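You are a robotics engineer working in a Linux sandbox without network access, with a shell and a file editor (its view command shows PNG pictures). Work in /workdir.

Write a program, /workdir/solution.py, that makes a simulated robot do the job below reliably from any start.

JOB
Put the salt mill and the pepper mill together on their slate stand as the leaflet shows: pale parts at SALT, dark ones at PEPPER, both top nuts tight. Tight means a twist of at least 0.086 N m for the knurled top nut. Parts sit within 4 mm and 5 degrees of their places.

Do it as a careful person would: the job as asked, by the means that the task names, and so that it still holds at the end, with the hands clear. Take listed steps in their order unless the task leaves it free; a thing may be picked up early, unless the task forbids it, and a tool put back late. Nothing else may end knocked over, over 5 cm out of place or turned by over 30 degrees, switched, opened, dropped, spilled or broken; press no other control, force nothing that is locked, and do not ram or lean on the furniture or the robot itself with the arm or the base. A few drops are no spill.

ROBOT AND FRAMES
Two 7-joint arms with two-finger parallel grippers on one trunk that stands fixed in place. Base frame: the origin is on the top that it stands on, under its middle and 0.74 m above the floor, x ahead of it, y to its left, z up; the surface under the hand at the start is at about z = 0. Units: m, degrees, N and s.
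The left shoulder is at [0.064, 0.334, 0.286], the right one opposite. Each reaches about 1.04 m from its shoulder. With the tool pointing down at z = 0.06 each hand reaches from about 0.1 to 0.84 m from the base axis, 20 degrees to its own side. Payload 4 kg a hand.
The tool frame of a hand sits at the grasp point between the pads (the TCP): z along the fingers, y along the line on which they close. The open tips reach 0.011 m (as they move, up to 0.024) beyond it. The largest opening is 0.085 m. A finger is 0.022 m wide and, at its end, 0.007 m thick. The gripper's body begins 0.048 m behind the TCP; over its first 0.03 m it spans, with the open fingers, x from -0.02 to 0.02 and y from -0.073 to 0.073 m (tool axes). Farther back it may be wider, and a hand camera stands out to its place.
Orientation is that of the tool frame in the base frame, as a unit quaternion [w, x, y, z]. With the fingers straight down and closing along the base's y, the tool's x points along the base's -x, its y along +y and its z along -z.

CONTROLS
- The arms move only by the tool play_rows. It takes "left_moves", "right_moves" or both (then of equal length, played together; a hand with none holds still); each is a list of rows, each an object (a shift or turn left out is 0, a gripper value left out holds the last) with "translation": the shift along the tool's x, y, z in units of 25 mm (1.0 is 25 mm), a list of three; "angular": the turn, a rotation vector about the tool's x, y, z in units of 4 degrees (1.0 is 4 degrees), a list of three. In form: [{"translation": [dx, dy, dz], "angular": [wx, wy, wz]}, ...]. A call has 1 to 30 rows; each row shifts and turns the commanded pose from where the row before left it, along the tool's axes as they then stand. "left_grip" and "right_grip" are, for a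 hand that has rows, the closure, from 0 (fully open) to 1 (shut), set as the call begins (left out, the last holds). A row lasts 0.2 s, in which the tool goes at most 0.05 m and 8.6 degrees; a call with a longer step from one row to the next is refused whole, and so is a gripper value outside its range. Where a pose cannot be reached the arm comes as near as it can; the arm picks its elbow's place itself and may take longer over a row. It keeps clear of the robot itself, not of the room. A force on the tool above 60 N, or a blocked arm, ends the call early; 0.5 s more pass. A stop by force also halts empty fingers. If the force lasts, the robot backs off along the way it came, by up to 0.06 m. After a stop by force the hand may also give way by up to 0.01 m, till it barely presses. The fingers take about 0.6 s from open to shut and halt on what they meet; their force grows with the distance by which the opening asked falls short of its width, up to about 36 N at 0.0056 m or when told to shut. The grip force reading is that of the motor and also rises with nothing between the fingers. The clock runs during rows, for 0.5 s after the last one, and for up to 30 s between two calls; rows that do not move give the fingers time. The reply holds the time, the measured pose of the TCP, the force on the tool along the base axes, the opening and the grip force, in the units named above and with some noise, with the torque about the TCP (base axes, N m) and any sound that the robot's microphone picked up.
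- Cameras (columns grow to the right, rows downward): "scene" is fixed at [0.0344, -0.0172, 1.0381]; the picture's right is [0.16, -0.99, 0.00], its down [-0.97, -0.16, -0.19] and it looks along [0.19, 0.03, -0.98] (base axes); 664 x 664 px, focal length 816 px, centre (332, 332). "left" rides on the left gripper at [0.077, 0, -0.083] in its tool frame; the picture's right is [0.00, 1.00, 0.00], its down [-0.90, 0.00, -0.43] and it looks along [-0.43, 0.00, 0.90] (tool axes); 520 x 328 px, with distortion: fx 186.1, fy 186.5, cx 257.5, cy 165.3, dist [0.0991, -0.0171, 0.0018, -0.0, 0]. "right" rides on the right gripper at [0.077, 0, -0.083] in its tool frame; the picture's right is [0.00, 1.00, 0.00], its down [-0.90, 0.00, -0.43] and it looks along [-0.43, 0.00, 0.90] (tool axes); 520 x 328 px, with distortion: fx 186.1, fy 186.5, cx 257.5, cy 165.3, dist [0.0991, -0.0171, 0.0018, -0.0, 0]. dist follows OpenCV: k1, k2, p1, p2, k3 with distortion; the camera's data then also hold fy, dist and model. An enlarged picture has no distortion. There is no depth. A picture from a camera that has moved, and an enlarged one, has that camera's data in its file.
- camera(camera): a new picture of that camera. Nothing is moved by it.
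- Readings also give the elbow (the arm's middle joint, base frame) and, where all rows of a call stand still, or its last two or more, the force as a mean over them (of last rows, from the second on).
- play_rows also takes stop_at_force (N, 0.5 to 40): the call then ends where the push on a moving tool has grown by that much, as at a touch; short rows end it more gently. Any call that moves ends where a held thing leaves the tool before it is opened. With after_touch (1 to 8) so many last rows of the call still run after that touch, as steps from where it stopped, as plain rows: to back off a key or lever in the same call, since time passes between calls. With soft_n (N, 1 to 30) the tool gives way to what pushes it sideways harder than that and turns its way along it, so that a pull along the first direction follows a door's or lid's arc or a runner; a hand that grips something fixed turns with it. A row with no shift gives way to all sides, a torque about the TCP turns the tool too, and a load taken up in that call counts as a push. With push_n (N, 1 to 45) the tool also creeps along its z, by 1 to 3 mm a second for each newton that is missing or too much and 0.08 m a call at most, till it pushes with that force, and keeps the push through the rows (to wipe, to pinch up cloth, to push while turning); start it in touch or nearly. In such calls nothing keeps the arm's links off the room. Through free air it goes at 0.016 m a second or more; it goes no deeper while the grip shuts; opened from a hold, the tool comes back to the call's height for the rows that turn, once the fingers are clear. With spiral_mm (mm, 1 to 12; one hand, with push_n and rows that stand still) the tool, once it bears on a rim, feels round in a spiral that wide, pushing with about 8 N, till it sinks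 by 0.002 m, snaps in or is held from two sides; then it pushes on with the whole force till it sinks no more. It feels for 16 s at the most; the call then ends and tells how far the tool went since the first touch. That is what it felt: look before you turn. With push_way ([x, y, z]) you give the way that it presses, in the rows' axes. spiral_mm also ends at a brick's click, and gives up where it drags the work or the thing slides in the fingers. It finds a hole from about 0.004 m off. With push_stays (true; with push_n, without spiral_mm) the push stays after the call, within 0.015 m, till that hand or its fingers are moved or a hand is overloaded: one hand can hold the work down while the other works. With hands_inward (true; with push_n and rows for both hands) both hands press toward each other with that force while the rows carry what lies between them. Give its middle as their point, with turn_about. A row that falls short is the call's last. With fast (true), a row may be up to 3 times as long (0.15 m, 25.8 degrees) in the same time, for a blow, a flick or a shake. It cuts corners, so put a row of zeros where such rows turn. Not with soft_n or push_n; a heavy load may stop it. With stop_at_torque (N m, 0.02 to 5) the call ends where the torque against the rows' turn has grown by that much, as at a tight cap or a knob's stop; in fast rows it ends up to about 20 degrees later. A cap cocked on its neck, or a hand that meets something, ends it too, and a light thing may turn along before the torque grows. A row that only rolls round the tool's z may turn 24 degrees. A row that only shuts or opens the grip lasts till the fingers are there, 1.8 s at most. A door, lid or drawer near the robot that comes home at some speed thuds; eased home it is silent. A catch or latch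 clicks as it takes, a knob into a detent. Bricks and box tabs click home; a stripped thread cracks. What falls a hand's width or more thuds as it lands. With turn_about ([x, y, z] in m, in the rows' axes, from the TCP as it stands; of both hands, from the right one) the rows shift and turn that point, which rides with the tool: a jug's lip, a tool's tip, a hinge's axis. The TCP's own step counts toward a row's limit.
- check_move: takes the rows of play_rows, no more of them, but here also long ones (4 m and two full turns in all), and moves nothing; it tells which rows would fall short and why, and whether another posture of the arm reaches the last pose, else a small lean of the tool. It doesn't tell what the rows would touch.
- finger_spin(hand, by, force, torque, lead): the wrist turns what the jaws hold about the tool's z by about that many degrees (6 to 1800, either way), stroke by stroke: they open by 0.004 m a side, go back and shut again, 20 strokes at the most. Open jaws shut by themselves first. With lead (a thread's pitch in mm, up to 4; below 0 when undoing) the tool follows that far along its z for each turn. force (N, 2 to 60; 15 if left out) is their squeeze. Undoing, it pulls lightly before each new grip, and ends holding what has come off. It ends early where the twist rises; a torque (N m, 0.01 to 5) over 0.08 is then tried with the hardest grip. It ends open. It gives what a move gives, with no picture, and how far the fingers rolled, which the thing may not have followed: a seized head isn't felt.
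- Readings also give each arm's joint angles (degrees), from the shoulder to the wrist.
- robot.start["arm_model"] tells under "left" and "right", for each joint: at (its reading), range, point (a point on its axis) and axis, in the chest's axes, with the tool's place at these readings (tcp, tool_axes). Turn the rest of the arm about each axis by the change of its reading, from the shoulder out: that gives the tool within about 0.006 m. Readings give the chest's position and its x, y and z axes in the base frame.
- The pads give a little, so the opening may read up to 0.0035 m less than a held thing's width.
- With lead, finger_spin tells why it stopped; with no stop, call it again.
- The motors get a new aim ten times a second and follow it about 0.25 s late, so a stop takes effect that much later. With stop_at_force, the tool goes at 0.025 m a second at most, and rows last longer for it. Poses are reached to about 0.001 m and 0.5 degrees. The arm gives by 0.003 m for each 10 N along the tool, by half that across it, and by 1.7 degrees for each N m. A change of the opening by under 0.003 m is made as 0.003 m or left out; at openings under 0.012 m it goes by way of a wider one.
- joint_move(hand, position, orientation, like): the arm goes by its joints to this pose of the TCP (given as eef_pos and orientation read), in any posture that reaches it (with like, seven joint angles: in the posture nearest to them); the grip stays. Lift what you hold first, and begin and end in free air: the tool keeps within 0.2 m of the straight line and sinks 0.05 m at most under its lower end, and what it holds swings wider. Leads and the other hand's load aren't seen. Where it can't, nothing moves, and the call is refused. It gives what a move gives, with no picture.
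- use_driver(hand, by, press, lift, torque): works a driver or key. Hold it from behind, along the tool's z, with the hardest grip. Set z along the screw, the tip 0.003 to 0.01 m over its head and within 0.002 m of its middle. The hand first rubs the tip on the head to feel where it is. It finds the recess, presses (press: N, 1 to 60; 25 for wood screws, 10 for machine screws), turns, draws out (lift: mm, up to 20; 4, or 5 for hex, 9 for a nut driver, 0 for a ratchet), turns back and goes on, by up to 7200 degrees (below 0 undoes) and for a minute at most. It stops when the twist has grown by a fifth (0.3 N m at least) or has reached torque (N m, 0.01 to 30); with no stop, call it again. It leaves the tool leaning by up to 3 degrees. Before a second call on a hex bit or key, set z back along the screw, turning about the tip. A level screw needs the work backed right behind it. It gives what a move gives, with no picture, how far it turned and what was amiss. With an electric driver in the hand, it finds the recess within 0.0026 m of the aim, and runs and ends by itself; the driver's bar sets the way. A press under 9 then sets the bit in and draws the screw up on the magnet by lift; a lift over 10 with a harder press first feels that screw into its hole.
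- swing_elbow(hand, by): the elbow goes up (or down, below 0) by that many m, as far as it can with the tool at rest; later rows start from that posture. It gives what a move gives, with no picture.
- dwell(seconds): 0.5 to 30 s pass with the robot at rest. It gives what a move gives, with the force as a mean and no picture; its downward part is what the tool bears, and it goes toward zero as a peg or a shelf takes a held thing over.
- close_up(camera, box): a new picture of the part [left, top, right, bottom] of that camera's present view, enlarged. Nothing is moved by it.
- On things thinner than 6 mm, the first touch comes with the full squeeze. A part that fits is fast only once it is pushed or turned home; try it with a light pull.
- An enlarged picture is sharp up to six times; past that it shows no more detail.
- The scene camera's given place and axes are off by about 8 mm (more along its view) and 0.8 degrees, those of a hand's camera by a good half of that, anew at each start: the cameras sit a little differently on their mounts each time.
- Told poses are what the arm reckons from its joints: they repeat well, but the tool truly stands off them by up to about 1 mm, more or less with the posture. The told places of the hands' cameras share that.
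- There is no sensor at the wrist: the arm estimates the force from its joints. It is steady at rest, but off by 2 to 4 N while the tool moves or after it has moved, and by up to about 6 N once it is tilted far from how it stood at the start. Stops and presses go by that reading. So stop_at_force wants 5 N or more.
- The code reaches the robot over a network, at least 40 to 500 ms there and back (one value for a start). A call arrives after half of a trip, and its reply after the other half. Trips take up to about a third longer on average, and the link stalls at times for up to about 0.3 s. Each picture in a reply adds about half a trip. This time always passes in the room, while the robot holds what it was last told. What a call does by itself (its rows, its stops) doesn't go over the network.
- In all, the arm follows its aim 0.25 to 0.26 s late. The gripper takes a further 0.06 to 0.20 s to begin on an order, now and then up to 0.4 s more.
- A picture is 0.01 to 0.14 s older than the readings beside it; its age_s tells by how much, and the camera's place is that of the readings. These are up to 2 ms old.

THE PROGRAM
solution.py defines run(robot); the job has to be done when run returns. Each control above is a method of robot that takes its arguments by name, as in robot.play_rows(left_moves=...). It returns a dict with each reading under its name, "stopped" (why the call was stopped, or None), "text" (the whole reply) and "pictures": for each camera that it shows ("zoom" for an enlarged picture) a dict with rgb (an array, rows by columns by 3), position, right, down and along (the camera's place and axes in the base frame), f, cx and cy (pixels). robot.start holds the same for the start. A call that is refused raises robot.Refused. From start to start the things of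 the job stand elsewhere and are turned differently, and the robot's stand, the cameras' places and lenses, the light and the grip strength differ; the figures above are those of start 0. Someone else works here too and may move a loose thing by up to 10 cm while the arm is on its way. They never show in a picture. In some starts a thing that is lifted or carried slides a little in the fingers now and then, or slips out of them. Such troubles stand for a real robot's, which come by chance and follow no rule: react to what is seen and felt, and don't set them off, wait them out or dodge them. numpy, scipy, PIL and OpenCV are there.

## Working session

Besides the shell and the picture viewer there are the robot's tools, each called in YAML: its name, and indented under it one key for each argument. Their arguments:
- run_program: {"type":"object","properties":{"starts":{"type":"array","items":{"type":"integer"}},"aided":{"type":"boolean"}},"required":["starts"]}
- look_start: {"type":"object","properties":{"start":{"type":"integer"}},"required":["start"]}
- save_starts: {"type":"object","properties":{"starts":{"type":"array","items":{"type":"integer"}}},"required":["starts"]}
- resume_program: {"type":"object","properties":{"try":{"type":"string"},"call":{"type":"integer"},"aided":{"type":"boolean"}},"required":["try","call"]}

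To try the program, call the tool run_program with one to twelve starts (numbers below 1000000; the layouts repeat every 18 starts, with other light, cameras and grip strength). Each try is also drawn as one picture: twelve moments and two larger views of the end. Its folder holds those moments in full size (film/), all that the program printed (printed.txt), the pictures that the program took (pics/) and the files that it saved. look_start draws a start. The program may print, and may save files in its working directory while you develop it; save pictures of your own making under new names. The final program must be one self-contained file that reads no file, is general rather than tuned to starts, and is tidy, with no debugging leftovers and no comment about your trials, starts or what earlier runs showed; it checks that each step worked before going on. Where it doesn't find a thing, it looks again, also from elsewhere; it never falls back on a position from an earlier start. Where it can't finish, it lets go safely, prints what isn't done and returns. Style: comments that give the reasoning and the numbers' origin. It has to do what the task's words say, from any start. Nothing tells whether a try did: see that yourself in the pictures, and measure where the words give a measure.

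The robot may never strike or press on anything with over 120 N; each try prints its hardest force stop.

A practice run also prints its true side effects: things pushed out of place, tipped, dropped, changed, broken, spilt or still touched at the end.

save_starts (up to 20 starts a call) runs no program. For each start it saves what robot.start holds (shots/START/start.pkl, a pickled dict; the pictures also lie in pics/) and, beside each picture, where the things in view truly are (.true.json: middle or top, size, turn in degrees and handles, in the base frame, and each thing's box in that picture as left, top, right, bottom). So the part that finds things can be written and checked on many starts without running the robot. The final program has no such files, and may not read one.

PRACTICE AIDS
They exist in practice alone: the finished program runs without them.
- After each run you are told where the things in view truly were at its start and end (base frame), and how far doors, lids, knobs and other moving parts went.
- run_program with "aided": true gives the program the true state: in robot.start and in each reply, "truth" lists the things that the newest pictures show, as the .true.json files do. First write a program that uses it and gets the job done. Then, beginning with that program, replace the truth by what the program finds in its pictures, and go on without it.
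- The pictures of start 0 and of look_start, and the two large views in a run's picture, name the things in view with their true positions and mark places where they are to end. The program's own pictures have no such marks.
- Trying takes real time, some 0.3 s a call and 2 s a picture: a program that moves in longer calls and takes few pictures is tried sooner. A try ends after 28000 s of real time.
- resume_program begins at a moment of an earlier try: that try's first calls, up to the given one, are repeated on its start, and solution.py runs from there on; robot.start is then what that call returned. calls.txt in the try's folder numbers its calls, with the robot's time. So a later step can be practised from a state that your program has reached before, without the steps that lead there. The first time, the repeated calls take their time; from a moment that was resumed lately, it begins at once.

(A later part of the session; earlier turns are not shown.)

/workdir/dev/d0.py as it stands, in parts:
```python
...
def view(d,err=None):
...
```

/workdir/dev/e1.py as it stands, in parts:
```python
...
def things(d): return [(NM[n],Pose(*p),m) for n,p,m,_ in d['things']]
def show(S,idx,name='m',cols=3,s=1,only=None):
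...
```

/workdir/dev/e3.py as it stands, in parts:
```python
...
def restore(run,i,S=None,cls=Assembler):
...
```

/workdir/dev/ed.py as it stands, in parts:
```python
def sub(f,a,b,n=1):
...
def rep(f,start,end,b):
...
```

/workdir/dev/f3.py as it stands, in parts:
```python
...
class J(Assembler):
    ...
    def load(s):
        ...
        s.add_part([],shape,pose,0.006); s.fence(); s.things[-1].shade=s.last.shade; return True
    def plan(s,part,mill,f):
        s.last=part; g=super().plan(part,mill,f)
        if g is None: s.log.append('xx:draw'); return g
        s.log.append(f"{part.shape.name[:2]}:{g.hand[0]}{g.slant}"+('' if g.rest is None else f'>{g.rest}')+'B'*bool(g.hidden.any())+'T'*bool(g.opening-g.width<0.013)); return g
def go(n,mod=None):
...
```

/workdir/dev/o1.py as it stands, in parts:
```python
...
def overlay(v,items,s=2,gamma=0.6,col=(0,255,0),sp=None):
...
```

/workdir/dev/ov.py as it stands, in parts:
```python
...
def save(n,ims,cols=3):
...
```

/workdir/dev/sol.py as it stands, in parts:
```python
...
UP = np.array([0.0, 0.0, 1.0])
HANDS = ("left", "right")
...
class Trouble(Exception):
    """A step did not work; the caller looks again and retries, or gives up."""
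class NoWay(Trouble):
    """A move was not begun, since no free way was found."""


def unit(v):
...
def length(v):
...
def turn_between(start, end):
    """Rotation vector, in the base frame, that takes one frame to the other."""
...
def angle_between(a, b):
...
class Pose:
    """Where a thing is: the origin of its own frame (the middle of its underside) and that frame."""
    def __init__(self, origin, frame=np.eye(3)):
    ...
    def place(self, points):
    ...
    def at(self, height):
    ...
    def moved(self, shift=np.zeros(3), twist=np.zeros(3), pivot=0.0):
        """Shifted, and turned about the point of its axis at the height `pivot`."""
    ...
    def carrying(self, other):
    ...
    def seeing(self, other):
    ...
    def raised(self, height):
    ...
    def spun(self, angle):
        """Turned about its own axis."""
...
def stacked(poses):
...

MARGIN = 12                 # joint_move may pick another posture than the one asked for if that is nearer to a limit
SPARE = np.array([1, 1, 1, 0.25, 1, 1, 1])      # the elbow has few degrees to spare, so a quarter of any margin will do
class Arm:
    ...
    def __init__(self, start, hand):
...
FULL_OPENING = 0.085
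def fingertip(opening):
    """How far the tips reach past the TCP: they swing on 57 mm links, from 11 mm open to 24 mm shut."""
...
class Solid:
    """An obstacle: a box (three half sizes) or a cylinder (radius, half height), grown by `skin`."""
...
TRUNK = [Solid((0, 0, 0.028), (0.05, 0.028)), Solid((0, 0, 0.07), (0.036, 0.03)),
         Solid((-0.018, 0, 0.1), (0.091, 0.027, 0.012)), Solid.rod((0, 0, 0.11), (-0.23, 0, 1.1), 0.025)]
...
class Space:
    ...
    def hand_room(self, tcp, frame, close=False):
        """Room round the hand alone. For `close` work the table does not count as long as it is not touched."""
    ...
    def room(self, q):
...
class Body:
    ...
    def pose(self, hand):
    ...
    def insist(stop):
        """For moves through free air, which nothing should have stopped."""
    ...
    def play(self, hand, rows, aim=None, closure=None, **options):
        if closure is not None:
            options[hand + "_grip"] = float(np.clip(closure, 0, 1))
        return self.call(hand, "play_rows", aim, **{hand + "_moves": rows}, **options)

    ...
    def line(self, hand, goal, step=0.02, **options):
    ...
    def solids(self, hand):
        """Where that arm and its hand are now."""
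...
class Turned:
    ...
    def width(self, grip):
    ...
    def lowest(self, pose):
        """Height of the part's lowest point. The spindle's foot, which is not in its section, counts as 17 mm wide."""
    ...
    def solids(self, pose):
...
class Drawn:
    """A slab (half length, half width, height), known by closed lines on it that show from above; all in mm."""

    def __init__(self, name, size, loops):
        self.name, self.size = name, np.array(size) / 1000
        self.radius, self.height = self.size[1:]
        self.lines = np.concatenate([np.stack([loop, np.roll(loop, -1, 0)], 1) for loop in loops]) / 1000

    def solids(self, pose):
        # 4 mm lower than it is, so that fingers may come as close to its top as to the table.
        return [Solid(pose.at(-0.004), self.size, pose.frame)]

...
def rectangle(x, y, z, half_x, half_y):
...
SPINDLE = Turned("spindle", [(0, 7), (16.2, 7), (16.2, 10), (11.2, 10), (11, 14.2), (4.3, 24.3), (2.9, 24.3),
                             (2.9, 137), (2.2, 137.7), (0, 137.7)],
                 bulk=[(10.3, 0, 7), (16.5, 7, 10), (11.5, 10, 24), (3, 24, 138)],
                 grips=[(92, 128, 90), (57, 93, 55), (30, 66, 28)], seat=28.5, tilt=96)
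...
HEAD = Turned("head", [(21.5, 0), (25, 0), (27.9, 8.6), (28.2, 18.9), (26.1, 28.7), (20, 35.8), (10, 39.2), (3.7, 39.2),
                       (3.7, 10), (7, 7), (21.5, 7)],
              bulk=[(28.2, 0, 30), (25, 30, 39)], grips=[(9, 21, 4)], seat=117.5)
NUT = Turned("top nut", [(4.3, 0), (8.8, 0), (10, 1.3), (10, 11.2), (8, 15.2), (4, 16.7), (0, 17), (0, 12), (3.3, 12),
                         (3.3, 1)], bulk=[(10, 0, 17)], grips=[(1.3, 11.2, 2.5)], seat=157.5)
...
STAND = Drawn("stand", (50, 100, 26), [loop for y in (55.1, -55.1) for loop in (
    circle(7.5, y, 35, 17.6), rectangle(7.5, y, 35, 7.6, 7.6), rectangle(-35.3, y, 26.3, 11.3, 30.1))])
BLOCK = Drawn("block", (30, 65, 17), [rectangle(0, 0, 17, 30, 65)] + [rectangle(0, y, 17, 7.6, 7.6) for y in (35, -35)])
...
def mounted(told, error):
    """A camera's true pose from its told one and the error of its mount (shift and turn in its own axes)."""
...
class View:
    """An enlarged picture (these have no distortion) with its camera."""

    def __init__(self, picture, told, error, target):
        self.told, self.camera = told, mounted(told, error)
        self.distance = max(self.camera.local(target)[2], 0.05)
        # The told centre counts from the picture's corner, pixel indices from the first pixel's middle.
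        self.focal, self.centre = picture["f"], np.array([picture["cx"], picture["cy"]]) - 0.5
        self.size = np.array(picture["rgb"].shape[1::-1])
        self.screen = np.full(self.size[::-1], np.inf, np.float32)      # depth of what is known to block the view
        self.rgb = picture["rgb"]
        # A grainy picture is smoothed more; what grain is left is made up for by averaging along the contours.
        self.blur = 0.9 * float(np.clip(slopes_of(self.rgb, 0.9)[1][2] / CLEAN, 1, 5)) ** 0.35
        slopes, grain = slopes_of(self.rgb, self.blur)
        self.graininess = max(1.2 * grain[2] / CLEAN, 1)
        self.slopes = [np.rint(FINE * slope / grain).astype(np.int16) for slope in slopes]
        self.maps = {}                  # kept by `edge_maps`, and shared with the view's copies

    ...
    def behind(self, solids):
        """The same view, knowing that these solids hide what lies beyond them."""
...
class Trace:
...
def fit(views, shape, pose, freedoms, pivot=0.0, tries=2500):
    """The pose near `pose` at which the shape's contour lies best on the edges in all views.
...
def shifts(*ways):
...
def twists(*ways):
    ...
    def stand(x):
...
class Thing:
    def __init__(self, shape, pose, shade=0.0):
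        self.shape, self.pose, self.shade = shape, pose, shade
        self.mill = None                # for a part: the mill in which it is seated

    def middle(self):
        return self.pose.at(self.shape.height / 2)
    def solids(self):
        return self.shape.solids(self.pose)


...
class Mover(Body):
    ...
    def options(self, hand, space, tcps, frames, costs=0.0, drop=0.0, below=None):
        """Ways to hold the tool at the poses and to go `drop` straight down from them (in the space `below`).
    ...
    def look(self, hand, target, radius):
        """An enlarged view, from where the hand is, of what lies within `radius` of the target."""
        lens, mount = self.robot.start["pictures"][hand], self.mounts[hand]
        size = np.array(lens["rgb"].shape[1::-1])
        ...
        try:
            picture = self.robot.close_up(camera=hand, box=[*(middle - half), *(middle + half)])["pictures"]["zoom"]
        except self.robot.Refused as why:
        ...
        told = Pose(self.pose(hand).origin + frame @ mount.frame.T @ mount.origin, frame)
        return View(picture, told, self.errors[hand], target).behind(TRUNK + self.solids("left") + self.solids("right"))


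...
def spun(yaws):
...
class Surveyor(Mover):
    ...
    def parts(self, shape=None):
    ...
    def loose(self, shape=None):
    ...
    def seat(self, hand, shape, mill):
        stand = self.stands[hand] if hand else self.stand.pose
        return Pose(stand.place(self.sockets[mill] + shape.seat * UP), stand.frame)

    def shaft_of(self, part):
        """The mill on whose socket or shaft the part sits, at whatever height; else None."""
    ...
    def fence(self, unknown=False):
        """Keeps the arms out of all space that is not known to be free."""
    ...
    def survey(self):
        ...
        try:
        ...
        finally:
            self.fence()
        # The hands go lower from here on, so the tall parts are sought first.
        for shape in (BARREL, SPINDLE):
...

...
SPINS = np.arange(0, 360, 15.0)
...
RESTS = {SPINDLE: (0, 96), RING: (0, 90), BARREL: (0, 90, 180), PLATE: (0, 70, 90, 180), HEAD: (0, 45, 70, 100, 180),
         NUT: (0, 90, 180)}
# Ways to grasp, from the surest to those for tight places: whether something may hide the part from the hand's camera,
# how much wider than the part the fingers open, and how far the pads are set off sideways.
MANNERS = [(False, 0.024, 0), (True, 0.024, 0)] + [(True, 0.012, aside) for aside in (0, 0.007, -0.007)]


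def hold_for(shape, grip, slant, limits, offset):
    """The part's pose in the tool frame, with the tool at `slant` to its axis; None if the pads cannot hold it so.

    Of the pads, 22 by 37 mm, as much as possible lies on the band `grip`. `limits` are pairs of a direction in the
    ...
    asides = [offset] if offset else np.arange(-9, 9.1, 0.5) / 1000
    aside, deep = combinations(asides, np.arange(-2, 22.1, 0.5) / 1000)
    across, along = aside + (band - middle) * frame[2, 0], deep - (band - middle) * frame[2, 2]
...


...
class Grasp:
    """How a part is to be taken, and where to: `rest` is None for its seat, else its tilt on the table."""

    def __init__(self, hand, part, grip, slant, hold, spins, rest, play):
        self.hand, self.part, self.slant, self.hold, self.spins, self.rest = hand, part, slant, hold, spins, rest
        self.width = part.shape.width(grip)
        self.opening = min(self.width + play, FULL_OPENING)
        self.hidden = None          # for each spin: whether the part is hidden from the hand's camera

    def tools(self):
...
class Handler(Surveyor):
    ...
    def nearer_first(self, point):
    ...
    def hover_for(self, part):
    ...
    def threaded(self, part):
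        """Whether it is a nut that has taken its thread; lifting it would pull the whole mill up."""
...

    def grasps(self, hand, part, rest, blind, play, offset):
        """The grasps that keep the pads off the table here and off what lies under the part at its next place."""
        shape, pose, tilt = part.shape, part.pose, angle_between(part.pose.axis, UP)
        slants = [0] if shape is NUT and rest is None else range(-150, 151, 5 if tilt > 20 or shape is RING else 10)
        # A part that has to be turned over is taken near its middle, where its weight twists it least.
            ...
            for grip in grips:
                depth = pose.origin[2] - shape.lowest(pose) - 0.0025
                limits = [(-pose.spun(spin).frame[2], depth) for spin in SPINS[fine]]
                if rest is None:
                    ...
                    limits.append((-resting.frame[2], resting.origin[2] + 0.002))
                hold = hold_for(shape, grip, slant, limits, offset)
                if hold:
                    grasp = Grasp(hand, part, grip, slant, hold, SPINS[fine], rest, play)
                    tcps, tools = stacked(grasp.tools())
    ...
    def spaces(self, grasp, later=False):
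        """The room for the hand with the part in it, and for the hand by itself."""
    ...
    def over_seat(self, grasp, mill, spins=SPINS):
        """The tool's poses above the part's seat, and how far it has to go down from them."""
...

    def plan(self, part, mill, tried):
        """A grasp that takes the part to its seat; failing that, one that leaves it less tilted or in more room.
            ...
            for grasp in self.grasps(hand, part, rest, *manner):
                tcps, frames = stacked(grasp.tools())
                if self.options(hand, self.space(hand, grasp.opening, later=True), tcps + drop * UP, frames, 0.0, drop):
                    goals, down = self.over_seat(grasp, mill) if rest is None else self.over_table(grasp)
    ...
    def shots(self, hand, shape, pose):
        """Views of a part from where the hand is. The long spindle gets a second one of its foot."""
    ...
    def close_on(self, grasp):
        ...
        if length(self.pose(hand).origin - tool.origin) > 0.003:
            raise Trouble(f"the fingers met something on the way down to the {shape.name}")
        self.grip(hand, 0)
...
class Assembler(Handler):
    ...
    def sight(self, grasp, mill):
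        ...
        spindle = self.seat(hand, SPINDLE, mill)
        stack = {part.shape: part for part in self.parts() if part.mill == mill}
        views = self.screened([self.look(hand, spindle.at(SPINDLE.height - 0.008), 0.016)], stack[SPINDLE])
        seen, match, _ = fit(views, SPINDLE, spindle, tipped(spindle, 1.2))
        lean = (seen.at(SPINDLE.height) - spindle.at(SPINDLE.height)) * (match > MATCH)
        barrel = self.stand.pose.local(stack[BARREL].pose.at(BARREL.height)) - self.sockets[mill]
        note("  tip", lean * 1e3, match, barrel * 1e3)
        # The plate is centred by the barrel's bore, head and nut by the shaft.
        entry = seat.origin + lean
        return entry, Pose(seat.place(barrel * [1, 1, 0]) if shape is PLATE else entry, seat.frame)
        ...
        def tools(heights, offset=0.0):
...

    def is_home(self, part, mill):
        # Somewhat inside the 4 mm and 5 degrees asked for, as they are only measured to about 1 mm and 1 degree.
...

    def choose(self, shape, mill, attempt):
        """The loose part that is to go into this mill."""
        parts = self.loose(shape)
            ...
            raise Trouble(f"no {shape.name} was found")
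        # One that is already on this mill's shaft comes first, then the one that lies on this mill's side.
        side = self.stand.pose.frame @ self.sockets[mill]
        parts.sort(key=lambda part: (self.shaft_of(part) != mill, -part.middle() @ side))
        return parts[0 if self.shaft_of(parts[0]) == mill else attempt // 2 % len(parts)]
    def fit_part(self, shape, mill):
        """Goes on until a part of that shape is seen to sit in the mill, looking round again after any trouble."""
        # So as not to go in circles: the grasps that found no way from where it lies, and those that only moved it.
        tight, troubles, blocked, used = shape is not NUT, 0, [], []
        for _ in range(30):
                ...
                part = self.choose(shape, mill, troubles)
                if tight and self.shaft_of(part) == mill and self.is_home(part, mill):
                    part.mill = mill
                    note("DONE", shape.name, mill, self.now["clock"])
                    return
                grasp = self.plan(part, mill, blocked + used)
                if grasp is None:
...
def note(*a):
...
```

```bash
cd /workdir/dev; awk '($2>985 && $2<1035)||($2>1135 && $2<1170)' ../runs/031_start107/calls.txt | sed 's/ s / /; s/play_rows/r/; s/joint_move/j/; s/close_up/C/' | tr '\n' ';'; echo; grep -B12 "TROUBLE 1017" ../runs/031_start107/notes.txt | cut -c1-150; cat > /tmp/y.py <<'E'
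import sys; sys.path.insert(0,'/workdir/dev')
from e3 import *
S=shots('031_start107')
for t in (1017.5,1157.9):
  i=max(i for i,d in enumerate(S) if d['clock']<t and d['tag']=='locate')
  j,_=restore('031_start107',i,S); h=S[i]['hand']; j.sides=S[i]['sides']; j.fence(); j.berths={k:j.solids(k) for k in HANDS}
  part=min(j.loose(NUT),key=lambda p:length(p.middle()-S[i]['target']))
  print(j.sides,[(t.shape.name,(t.pose.origin*1e3).round().tolist(),round(angle_between(t.pose.axis,UP))) for t in j.parts() if t.shape in (NUT,HEAD,SPINDLE)],j.stands[h].origin)
  g=next(j.grasps(h,part,None,*MANNERS[0])); j.line(h,j.aim[h].raised(-0.02))
  for dz in (0,-.0005,-.001,-.002):
   for dx in (0,0.001):
    gg=copy.copy(g); gg.hold=g.hold.moved([dx,0,dz])
    l,e=j.spaces(gg); goals,drop=j.over_seat(gg,'salt'); T,F=stacked(goals); print(dz,dx,len(j.options(h,l,T,F,0.,drop,e)),np.round(e.hand_room(T-drop*UP,F,True).max()*1e3,1),end=' | ')
E
python3 /tmp/y.py
```

```text
457 985.7 j;458 986.1 C;459 989.8 j;460 993.0 j;461 996.2 j;462 999.4 j;463 999.8 C;464 1002.6 r;465 1005.3 j;466 1008.1 j;467 1008.4 C;468 1009.0 C;469 1010.2 r;470 1013.7 r;471 1015.6 r;472 1017.5 r;473 1019.9 r;474 1022.7 r;475 1024.9 r;476 1026.4 r;477 1028.3 r;478 1031.0 j;479 1033.7 j;529 1136.4 j;530 1136.7 C;531 1140.0 j;532 1140.3 C;533 1143.9 j;534 1144.3 C;535 1146.8 r;536 1148.5 j;537 1148.9 C;538 1149.5 C;539 1150.7 r;540 1154.2 r;541 1156.1 r;542 1157.9 r;543 1160.1 r;544 1162.8 r;545 1165.1 r;546 1166.4 r;547 1168.2 r;
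grasp head left 0 None False 23.51
pick head left [1.22, -0.83, -0.79] 0.6 1.0
  grip 55.9 56.35 [-0.25, 0.22, 0.38]
  held [-1.13, -0.03, 0.0] [0.2, -0.44] 0.77 [-1.59, 0.47, 0.97] [-0.48, 0.45] 0.84
  tip [0.59, 0.77, -0.0] 0.72 [0.95, 1.22, 117.28]
  down [0.0, 0.0] -0.46 [-1.8, 1.0, 3.3] False
inspect head [0.48, 0.96, 0.86] 0.8 1.0 [(2, 0.82), (2, 0.79), (8, 0.71), (38, 0.28), (25, 0.26)]
  home? [0.85, 0.55, -0.4] 0.0
DONE head pepper 999.4
grasp top nut left 0 None False 26.77
pick top nut left [-1.19, -0.6, -0.79] 0.94 1.0
  grip 19.8 20.0 [-0.59, 0.21, -0.08]
TROUBLE 1017.5 there is no free way
(np.float64(-0.2988159250409297), np.float64(0.3959721862185721)) [('top nut', [150.0, -93.0, 0.0], 0), ('top nut', [331.0, 298.0, 0.0], 0), ('spindle', [256.0, 65.0, 30.0], 0), ('spindle', [256.0, -45.0, 30.0], 0), ('head', [257.0, 65.0, 119.0], 0), ('head', [257.0, -45.0, 117.0], 0)] [ 0.25  0.01 -0.  ]
0 0 264 4.1 | 0 0.001 264 4.1 | -0.0005 0 0 3.6 | -0.0005 0.001 0 3.6 | -0.001 0 0 3.1 | -0.001 0.001 0 3.1 | -0.002 0 0 2.1 | -0.002 0.001 0 2.1 | (np.float64(-0.2988159250409297), np.float64(0.3959721862185721)) [('top nut', [150.0, -93.0, 0.0], 0), ('spindle', [256.0, 65.0, 30.0], 0), ('spindle', [256.0, -45.0, 30.0], 0), ('head', [257.0, 65.0, 119.0], 0), ('head', [257.0, -45.0, 117.0], 0), ('top nut', [330.0, 249.0, -2.0], 2)] [ 0.25  0.01 -0.  ]
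0 0 264 4.1 | 0 0.001 264 4.1 | -0.0005 0 0 3.6 | -0.0005 0.001 0 3.6 | -0.001 0 0 3.1 | -0.001 0.001 0 3.1 | -0.002 0 0 2.1 | -0.002 0.001 0 2.1 | 
```

```bash
cd /workdir/dev; python3 - <<'E'
from e3 import *
S=shots('031_start109')
idx=[i for i,d in enumerate(S) if 440<d['clock']<570]
print([(i,S[i]['tag'][:6],S[i]['clock']) for i in idx][-16:])
i=[i for i in idx if S[i]['tag']=='views_of']
show(S,i[:6],only=[SPINDLE])
E
```

```text
[(57, 'overvi', 440.3), (58, 'overvi', 445.2), (59, 'views_', 467.1), (60, 'views_', 473.2), (61, 'views_', 486.1), (62, 'locate', 498.5), (63, 'locate', 498.5), (64, 'check_', 498.5), (65, 'square', 521.0), (66, 'square', 524.2), (67, 'check_', 533.1), (68, 'check_', 533.1), (69, 'sight', 533.1), (70, 'views_', 551.6), (71, 'views_', 557.0), (72, 'views_', 562.3)]
```

View /workdir/v/m.png

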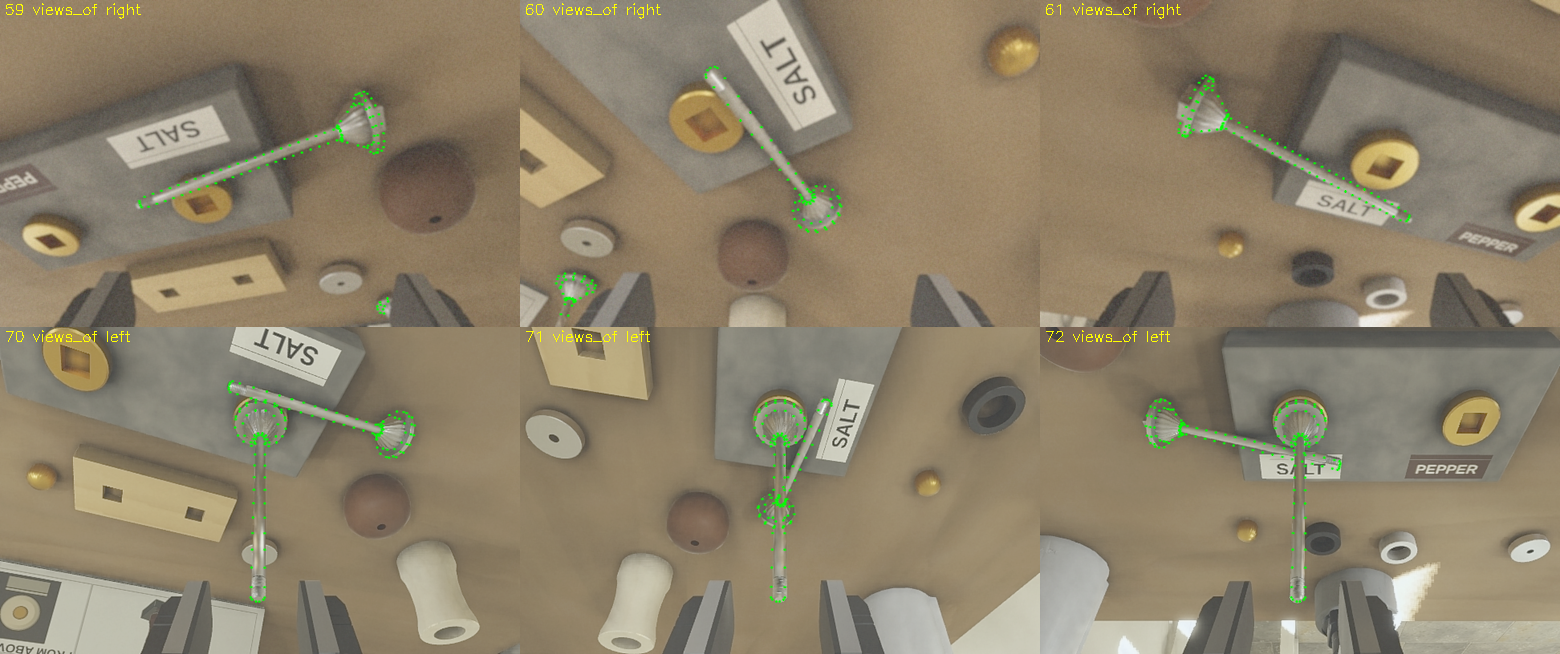

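```bash
cd /workdir/dev; python3 - <<'E'
from ed import *
# seated parts: lower solids, who measured
sub('70','''        self.mill = None                # for a part: the mill in which it is seated
''','''        self.mill = None                # for a part: the mill in which it is seated
        self.seen_by = None             # the hand that has looked at it closely
''')
sub('70','''        return self.shape.solids(self.pose)
''','''        # A seated part is set 4 mm low like the stand, since the fingers bring the next one down almost to its top.
        return self.shape.solids(self.pose.raised(-0.004) if self.mill and self.shape is not SPINDLE else self.pose)
''')
sub('70','''        return View(picture, told, self.errors[hand], target).behind(TRUNK + self.solids("left") + self.solids("right"))''',
'''        view = View(hand, picture, told, self.errors[hand], target)
        return view.behind(TRUNK + self.solids("left") + self.solids("right"))''')
sub('60','''    def __init__(self, picture, told, error, target):
        self.told, self.camera = told, mounted(told, error)''','''    def __init__(self, hand, picture, told, error, target):
        self.hand, self.told, self.camera = hand, told, mounted(told, error)''')
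sub('80','''            self.fence()
        return found''','''            self.things[-1].seen_by = views[0].hand
            self.fence()
        return found''')
sub('80','''        stand = self.stands[hand] if hand else self.stand.pose
''','''        stand = self.stands.get(hand, self.stand.pose)
''')
rep('90','    def is_home(','\n    def choose','''    def accept(self, part, mill):
        """Counts the part as seated in the mill if it is seen to be; returns whether it is."""
        off = part.pose.origin - self.seat(part.seen_by, part.shape, mill).origin
        note("  home?", off * 1e3, angle_between(part.pose.axis, UP))
        # Somewhat inside the 4 mm and 5 degrees asked for, as they are only measured to about 1 mm and 1 degree.
        if length(off) < 0.0033 and angle_between(part.pose.axis, UP) < 4.2:
            part.mill, part.pose = mill, self.seat(None, part.shape, mill).moved(off * [1, 1, 0])
        return part.mill is not None
''')
sub('90','''                if tight and self.shaft_of(part) == mill and self.is_home(part, mill):
                    part.mill = mill
''','''                if self.threaded(part):     # it is upright, though its round outline may suggest otherwise
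                    part.pose = Pose(part.middle() - NUT.height / 2 * UP)
                if tight and self.shaft_of(part) == mill and self.accept(part, mill):
''')
sub('90','''        # One that is already on this mill's shaft comes first, then the one that lies on this mill's side.
        side = self.stand.pose.frame @ self.sockets[mill]
        parts.sort(key=lambda part: (self.shaft_of(part) != mill, -part.middle() @ side))''','''        # One that is already on this mill's shaft comes first, then a fallen one, which the growing mills could hem in,
        # then the one on this mill's side.
        side = self.stand.pose.frame @ self.sockets[mill]
        parts.sort(key=lambda part: (self.shaft_of(part) != mill, part.pose.axis[2] > 0.8, -part.middle() @ side))''')
# sockets as obstacles
sub('50','''    def __init__(self, name, size, loops):
        self.name, self.size = name, np.array(size) / 1000''','''    def __init__(self, name, size, loops, bosses=()):
        self.name, self.size = name, np.array(size) / 1000
        self.bosses = np.array(bosses) / 1000       # (x, y, radius, height) of what is round and stands out of it''')
sub('50','''        return [Solid(pose.at(-0.004), self.size, pose.frame)]''','''        return [Solid(pose.at(-0.004), self.size, pose.frame)] + [
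            Solid(pose.place([x, y, -0.004]), (radius, height)) for x, y, radius, height in self.bosses]''')
sub('50','''rectangle(-35.3, y, 26.3, 11.3, 30.1))])''','''rectangle(-35.3, y, 26.3, 11.3, 30.1))],
              bosses=[(7.5, y, 15, 35) for y in (55.1, -55.1)])''')
# manners
rep('85','# Ways to grasp, from','\n\ndef hold_for','''# Ways to grasp, from the surest to those for tight places: whether something may hide the part from the hand's camera,
# how much wider than the part the fingers open, how far the pads are set off sideways, and how far they may reach past
# the middle of what they hold.
DEEP, SHALLOW = 0.022, 0.006
MANNERS = [(blind, 0.024, 0, DEEP) for blind in (False, True)] + [
    (True, play, aside, depth) for play, depth in ((0.012, DEEP), (0.008, SHALLOW)) for aside in (0, 0.007, -0.007)]
''')
sub('85','def hold_for(shape, grip, slant, limits, offset):','def hold_for(shape, grip, slant, limits, offset, depth):')
sub('85','np.arange(-2, 22.1, 0.5) / 1000)','np.arange(-0.002, depth + 1e-4, 0.0005))')
sub('85','def grasps(self, hand, part, rest, blind, play, offset):','def grasps(self, hand, part, rest, manner):')
sub('85','''        slants = [0] if shape is NUT''','''        blind, play, offset, depth = manner
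        slants = [0] if shape is NUT''')
sub('85','''                depth = pose.origin[2] - shape.lowest(pose) - 0.0025
                limits = [(-pose.spun(spin).frame[2], depth) for spin in SPINS[fine]]''','''                floor = pose.origin[2] - shape.lowest(pose) - 0.0025
                limits = [(-pose.spun(spin).frame[2], floor) for spin in SPINS[fine]]''')
sub('85','hold = hold_for(shape, grip, slant, limits, offset)','hold = hold_for(shape, grip, slant, limits, offset, depth)')
sub('85','Grasp(hand, part, grip, slant, hold, SPINS[fine], rest, play)','Grasp(hand, part, grip, slant, hold, SPINS[fine], rest, manner)')
sub('85','''spins, rest, play):
''','''spins, rest, manner):
''')
sub('85','''        self.width = part.shape.width(grip)
        self.opening = min(self.width + play, FULL_OPENING)''','''        self.manner, self.width = manner, part.shape.width(grip)
        self.opening = min(self.width + manner[1], FULL_OPENING)''')
sub('85','''        blind, play, offset, depth = manner''','''        blind, _, offset, depth = manner''')
rep('85','    def plan(self, part, mill, tried):','                tcps, frames = stacked(grasp.tools())\n                if self.options','''    def plan(self, part, mill, blocked, used):
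        """A grasp that takes the part to its seat; failing that, one that leaves it less tilted or in more room.

        Grasps like those that were `blocked`, or were `used` only to move it, are offered last. Returns None if the
        fingers cannot get round the part.
        """
        def staleness(way):
            return (sum(way[1:] == (grasp.rest, grasp.hand) for grasp in blocked + used)
                    + sum(way[0] == grasp.manner for grasp in blocked))

        tilt, drop, stays = angle_between(part.pose.axis, UP), self.hover_for(part), self.threaded(part)
        rests = [None] + [rest for rest in RESTS[part.shape] if not stays and rest < tilt + 15]
        ways = sorted(itertools.product(MANNERS, rests, self.nearer_first(part.middle())), key=staleness)
        for manner, rest, hand in ways:
            # A shallow grasp will only do to bring the part into the open.
            for grasp in () if rest is None and manner[-1] == SHALLOW else self.grasps(hand, part, rest, manner):
''')
sub('85','''            raise Trouble(f"the fingers met something''','''            raise NoWay(f"the fingers met something''')
sub('10','''    """A move was not begun, since no free way was found."""''','''    """A move could not be made, since there is no free way for it."""''')
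sub('90','self.plan(part, mill, blocked + used)','self.plan(part, mill, blocked, used)')
sub('90','''        # So as not to go in circles: the grasps that found no way from where it lies, and those that only moved it.
''','')
E
sed -i 's/def plan(s,part,mill,f):/def plan(s,part,mill,*f):/; s/super().plan(part,mill,f)/super().plan(part,mill,*f)/' f3.py; sed -i "s/+'T'\*bool(g.opening-g.width<0.013)/+'T'*bool(g.opening-g.width<0.013)+'S'*bool(g.manner[-1]==SHALLOW)/" f3.py; sed -i 's/\*MANNERS\[0\]/MANNERS[0]/' w.py m.py; grep -n "View(" *.py | grep -v "^sol.py" | cut -c1-200; cat ed.py; sed -n '/def plan/,/def draw_out/p' src/85_grasp.py
```

```text
c1.py:15:            v=View(c,err[h]); t=time.time()
c1.py:36:        v=View(c,err[h]); p,m,sh=fit([v],stand(d),P,on_table(0.003)+shifts([0,0,0.003])+twists([0,0,1]))
c2.py:9:    for h in HANDS: sets.append(([View(s[2]) for s in S if s[1]==h],st))
c2.py:12:    sets+=[([View(load(f)) for f in F[:8]],st),([View(load(f)) for f in F[8:]],st)]
d0.py:14:    v=View(d['pic'],Pose(*d['told']),d['err'] if err is None else err,d['target']); v.screen=(np.frombuffer(__import__('zlib').decompress(d['screen']),'float16').reshape(v.screen.shape) if is
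o2.py:9:        n,h,c,now=S[i]; v=View(c,err[h]); T=rd(now,'left')
r.py:17:        v=View(x['pic'],Pose(*x['told']),j.errors[x['hand']],x['target']); v.screen=np.frombuffer(zlib.decompress(x['screen']),'float16').reshape(v.screen.shape).astype('float32'); j.first_vie
def sub(f,a,b,n=1):
    f='/workdir/dev/src/'+[x for x in __import__('os').listdir('/workdir/dev/src') if x.startswith(str(f))][0]
    s=open(f).read(); assert s.count(a)==n,(f,a,s.count(a)); open(f,'w').write(s.replace(a,b))
def rep(f,start,end,b):
    "replace from `start` up to (not including) `end`"
    f='/workdir/dev/src/'+[x for x in __import__('os').listdir('/workdir/dev/src') if x.startswith(str(f))][0]
    s=open(f).read(); assert s.count(start)==1,(f,start,s.count(start)); i=s.index(start); j=s.index(end,i+len(start)) if end else len(s)
    open(f,'w').write(s[:i]+b+s[j:])
    def plan(self, part, mill, blocked, used):
        """A grasp that takes the part to its seat; failing that, one that leaves it less tilted or in more room.

        Grasps like those that were `blocked`, or were `used` only to move it, are offered last. Returns None if the
        fingers cannot get round the part.
        """
        def staleness(way):
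            return (sum(way[1:] == (grasp.rest, grasp.hand) for grasp in blocked + used)
                    + sum(way[0] == grasp.manner for grasp in blocked))

        tilt, drop, stays = angle_between(part.pose.axis, UP), self.hover_for(part), self.threaded(part)
        rests = [None] + [rest for rest in RESTS[part.shape] if not stays and rest < tilt + 15]
        ways = sorted(itertools.product(MANNERS, rests, self.nearer_first(part.middle())), key=staleness)
        for manner, rest, hand in ways:
            # A shallow grasp will only do to bring the part into the open.
            for grasp in () if rest is None and manner[-1] == SHALLOW else self.grasps(hand, part, rest, manner):
                tcps, frames = stacked(grasp.tools())
                if self.options(hand, self.space(hand, grasp.opening, later=True), tcps + drop * UP, frames, 0.0, drop):
                    goals, down = self.over_seat(grasp, mill) if rest is None else self.over_table(grasp)
                    loaded, empty = self.spaces(grasp, later=True)
                    if stays or self.options(hand, loaded, *stacked(goals), 0.0, down, empty):
                        return grasp
        return None

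    def draw_out(self, part):
```

```bash
cd /workdir/dev; python3 - <<'E'
from ed import *
sub('90','''        stack = {part.shape: part for part in self.parts() if part.mill == mill}
''','''        stack = {part.shape: part for part in self.parts() if part.mill == mill}
        # The hand draws back 2 cm, so that the part does not hide the tip from the camera.
        camera = self.aim[hand].carrying(self.mounts[hand]).origin
        back = self.aim[hand].moved(0.02 * unit((seat.origin - camera) * [1, 1, 0]))
        if self.spaces(grasp)[0].hand_room(*stacked([back]))[0] > 0.008:
            self.insist(self.line(hand, back, 0.01, rest=1))
            grasp.part.pose = self.pose(hand).carrying(grasp.hold)
''')
E
sed -i "s/v=View(d\['pic'\]/v=View(d['hand'],d['pic']/" d0.py; sed -i "s/v=View(x\['pic'\]/v=View(x['hand'],x['pic']/" r.py; python3 build.py -; cat d0.py | cut -c1-260; cat > g1.py <<'E'
from e3 import *
import glob
def model(op,th=7,tipd=0):
    t,p=fingertip(op)*1e3+tipd,op*500; L=[]
    for s in (1,-1):
        L+=[((11,s*p,t),(11,s*(p+th),t)),((11,s*p,t),(-11,s*p,t))]+[((x,s*y,t),(x,s*y,t-22)) for x,y in((11,p),(11,p+th),(-11,p))]
    d=Drawn('f',(0,0,0),[np.zeros((2,3))]); d.lines=np.array(L)/1e3; return d
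def tool(d):
    h=d['hand']; w,x,y,z=d['now'][h+'_orientation']; return Pose(d['now'][h+'_eef_pos'],Rotation.from_quat([x,y,z,w]).as_matrix())
if __name__=='__main__':
    S=shots('031_start109'); ims=[]
    for i in (2,5,14):
        d=S[i]; v=view(d,[x['err'] for x in S if x['hand']==d['hand']][-1]); v.screen[:]=np.inf; m=model(d['now'][d['hand']+'_opening']); T=tool(d)
        im=overlay(v,[(m,T)],3,sp=9); ims.append(im[-330:]); print(d['now'][d['hand']+'_opening'])
    ov.save('m',ims,1)
E
python3 g1.py
```

```text
from sol import *
import pickle,ov,json,glob
from o1 import overlay
np.set_printoptions(precision=2,suppress=True,linewidth=200)
SH={'spindle':SPINDLE,'ring':RING,'barrel':BARREL,'plate':PLATE,'head':HEAD,'nut':NUT}
def shots(run):
    f=open(glob.glob(f'/workdir/runs/{run}/shots.pkl')[0],'rb'); S=[]
    while True:
        try: x=pickle.load(f)
        except Exception: return S
        if isinstance(x,list): return x
        S.append(x)
def view(d,err=None):
    v=View(d['hand'],d['pic'],Pose(*d['told']),d['err'] if err is None else err,d['target']); v.screen=(np.frombuffer(__import__('zlib').decompress(d['screen']),'float16').reshape(v.screen.shape) if isinstance(d['screen'],bytes) else d['screen']).astype('float
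def truth(n):
    T={(t['name'],tuple(t['centre'])):t for f in glob.glob(f'/workdir/shots/{n%18}/pics/*.true.json') for t in json.load(open(f))['things']}
    return list(T.values())
if __name__=='__main__':
    S=shots('016_start0'); V=[view(d) for d in S if d['tag']=='over']
    print([v.size for v in V],[round(v.scale(d['target'])) for v,d in zip(V,S)])
    ims=[]
    for v in V:
        im=(255*(v.rgb/255.)**0.7).astype('uint8'); im[np.isfinite(v.screen)]//=2; ims.append(im)
    ov.save('m',ims,3)
0.0851
0.0851
0.0851
```

View /workdir/v/m.png

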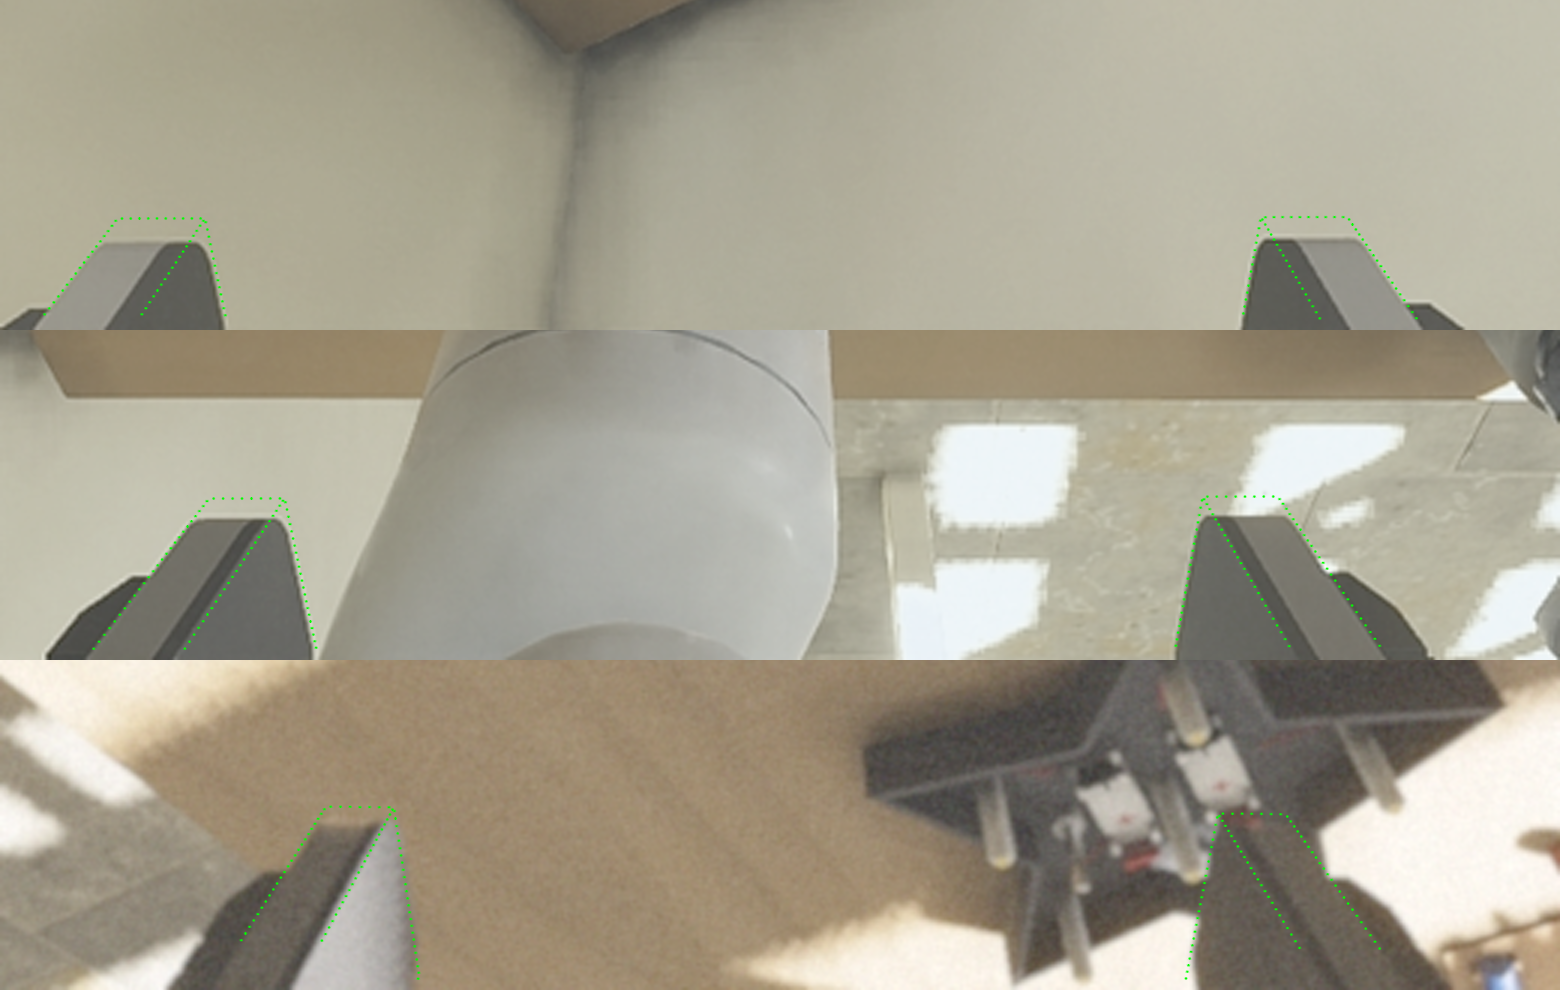

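```bash
cd /workdir/dev; cat > g2.py <<'E'
from g1 import *
def model(op):
    t,p=fingertip(op)*1e3-3,op*500; L=[]
    for s in (1,-1):
        L+=[((11,s*(p+1),t),(11,s*(p+7),t)),((11,s*(p+7),t),(11,s*(p+7),t-14)),((-11,s*p,t-2),(-11,s*p,t-20))]
    d=Drawn('f',(0,0,0),[np.zeros((2,3))]); d.lines=np.array(L)/1e3; return d
def firsts(run):
    f=open(f'/workdir/runs/{run}/shots.pkl','rb'); S=[]
    while len(S)<60:
        try: S.append(pickle.load(f))
        except Exception: break
        if S[-1]['tag']=='locate': break
    return S
runs=[d.split('/')[-1] for d in sorted(glob.glob('/workdir/runs/02[3-59]_*')+glob.glob('/workdir/runs/031_*'))]
if __name__=='__main__':
  R=[]
  for run in runs:
    S=firsts(run); s=run
    for h in HANDS:
        V=[]; last=S[-1]
        cam=[l for l in open(f'/workdir/runs/{run}/notes.txt') if l.startswith('camera '+h)][1]
        a=[eval(x) for x in __import__('re').findall(r'\[.*?\]',cam)]; err=np.r_[np.array(a[0])/1e3,np.radians(a[1])]
        for d in S:
            if d['hand']==h and d['tag']=='overview':
                v=view(d,err); v.screen[:]=np.inf; v.camera=tool(d).seeing(v.camera); V.append(v); op=d['now'][h+'_opening']
        ray=unit(np.array([0,0,.005])-V[0].camera.origin); Y=np.array([0,1.,0]); D=np.cross(ray,Y)
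        p,m,sh=fit(V[:8],model(op),Pose(np.zeros(3)),shifts(.004*Y,.004*D,.005*ray)+twists(2*ray))
        r=[*(np.array([Y,D,ray])@p.origin*1e3),np.degrees(turn_between(np.eye(3),p.frame))@ray]; R.append(r)
        s+=f'  {h[0]} {op} {np.round(r,1).tolist()} m{m:.2f} z{a[2][2]}'
    print(s,flush=True)
  print(np.mean(R,0),np.std(R,0))
E
python3 g2.py
```

```text
023_start10  l 0.0851 [0.0, -1.4, 1.6, 0.1] m0.94 z-0.53  r 0.0851 [-0.2, -0.5, 1.2, -0.0] m0.94 z-0.33
023_start11  l 0.0851 [-0.0, -0.2, 1.1, 0.0] m0.92 z0.03  r 0.0851 [0.5, -2.0, 2.2, 1.1] m0.88 z-0.58
023_start13  l 0.0852 [-0.2, -1.0, 1.1, 0.1] m0.94 z-0.54  r 0.0852 [-0.4, 0.1, 0.6, 0.1] m0.95 z0.72
023_start17  l 0.0851 [-0.4, -0.4, 0.8, 0.0] m0.94 z-0.49  r 0.0851 [-0.4, -0.4, 0.8, 0.0] m0.93 z-0.28
023_start19  l 0.0853 [0.5, -0.8, 1.2, -0.1] m0.92 z-0.35  r 0.0853 [-0.2, -2.4, 2.4, 0.3] m0.89 z-1.66
023_start5  l 0.0851 [-0.1, 0.2, 0.4, -0.0] m0.94 z0.25  r 0.0851 [-0.3, -0.7, 1.0, 0.1] m0.99 z-0.52
024_start20  l 0.0851 [0.1, -0.8, 1.1, 0.0] m0.93 z-0.62  r 0.0851 [0.0, -0.2, 0.7, 0.0] m0.96 z0.38
024_start21  l 0.0852 [-0.4, -0.5, 0.7, 0.1] m0.89 z-0.82  r 0.0852 [0.1, -0.4, 0.7, 0.1] m0.92 z0.02
024_start24  l 0.0851 [0.0, 0.0, 0.6, -0.1] m0.86 z0.14  r 0.0851 [-0.2, 0.1, 0.6, 0.1] m0.94 z0.39
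024_start26  l 0.0853 [-0.5, -1.6, 2.0, 0.0] m0.90 z-1.31  r 0.0853 [0.1, -0.7, 1.2, -0.0] m0.93 z-0.11
024_start27  l 0.0851 [-0.0, -0.1, 0.8, -0.1] m0.91 z0.27  r 0.0851 [-0.0, -0.4, 0.6, -0.0] m0.98 z0.15
024_start30  l 0.0852 [0.2, -0.5, 0.9, -0.0] m0.91 z0.1  r 0.0852 [0.3, -0.8, 1.9, -0.1] m0.96 z-1.15
025_start18  l 0.0852 [0.0, 0.2, 0.1, 0.1] m0.91 z0.67  r 0.0852 [0.0, 2.1, -0.2, 0.0] m0.98 z2.4
025_start20  l 0.0851 [-0.2, -0.2, 1.1, 0.0] m0.91 z-0.21  r 0.0851 [-0.1, 0.1, 0.7, 0.1] m0.94 z0.61
025_start24  l 0.0851 [0.2, -0.2, 0.6, -0.1] m0.89 z-0.15  r 0.0851 [-0.2, -0.2, 0.6, 0.1] m0.96 z0.29
025_start27  l 0.0851 [0.0, 0.2, -0.1, 0.1] m0.90 z0.87  r 0.0851 [0.1, -1.1, 1.1, 0.0] m0.97 z-0.63
025_start30  l 0.0852 [0.0, -0.1, 0.8, -0.2] m0.92 z0.34  r 0.0852 [0.0, 0.0, 1.1, -0.1] m0.96 z-0.12
025_start34  l 0.0852 [-0.2, -0.1, 0.7, 0.1] m0.99 z0.13  r 0.0852 [-0.0, -0.2, 0.8, 0.1] m0.93 z0.42
029_start1  l 0.0853 [-0.1, -0.4, 1.4, -0.0] m0.92 z0.04  r 0.0853 [-0.2, -0.4, 0.9, 0.0] m0.95 z-0.25
029_start2  l 0.0851 [-0.1, -0.7, 1.0, 0.1] m0.92 z-1.0  r 0.0851 [0.0, -0.3, 0.8, -0.0] m0.89 z-0.25
029_start5  l 0.0851 [-0.1, -0.2, 0.8, 0.0] m0.94 z-0.0  r 0.0851 [-0.2, -0.5, 1.1, 0.1] m0.96 z-0.35
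029_start8  l 0.0853 [0.5, -0.4, 0.9, -0.0] m0.90 z0.07  r 0.0853 [-0.2, 1.0, -0.1, 0.1] m0.91 z1.16
031_start102  l 0.0853 [0.2, 0.3, 0.4, 0.0] m0.95 z0.63  r 0.0853 [-0.1, 0.4, 1.3, -0.1] m0.92 z0.22
031_start106  l 0.0852 [-0.3, -0.6, 0.6, 0.1] m0.92 z0.1  r 0.0852 [-0.6, 2.3, 0.2, -0.0] m0.93 z1.57
031_start107  l 0.0851 [0.2, -1.4, 1.0, 0.0] m0.95 z-0.79  r 0.0851 [-0.1, -0.2, 0.5, 0.0] m0.93 z0.16
031_start108  l 0.0852 [0.2, 0.3, 0.9, -0.0] m0.95 z0.13  r 0.0852 [0.1, -0.6, 0.9, 0.0] m0.94 z-0.5
031_start109  l 0.0851 [2.3, -0.5, 6.0, -0.1] m0.88 z-0.13  r 0.0851 [0.1, -0.3, 0.7, 0.1] m0.79 z-0.14
031_start110  l 0.0851 [-3.8, -1.2, 3.4, -0.0] m0.78 z-0.07  r 0.0851 [-0.3, 0.2, 0.8, 0.1] m0.94 z0.47
[-0.07 -0.32  1.02  0.04] [0.64 0.76 0.9  0.17]
```

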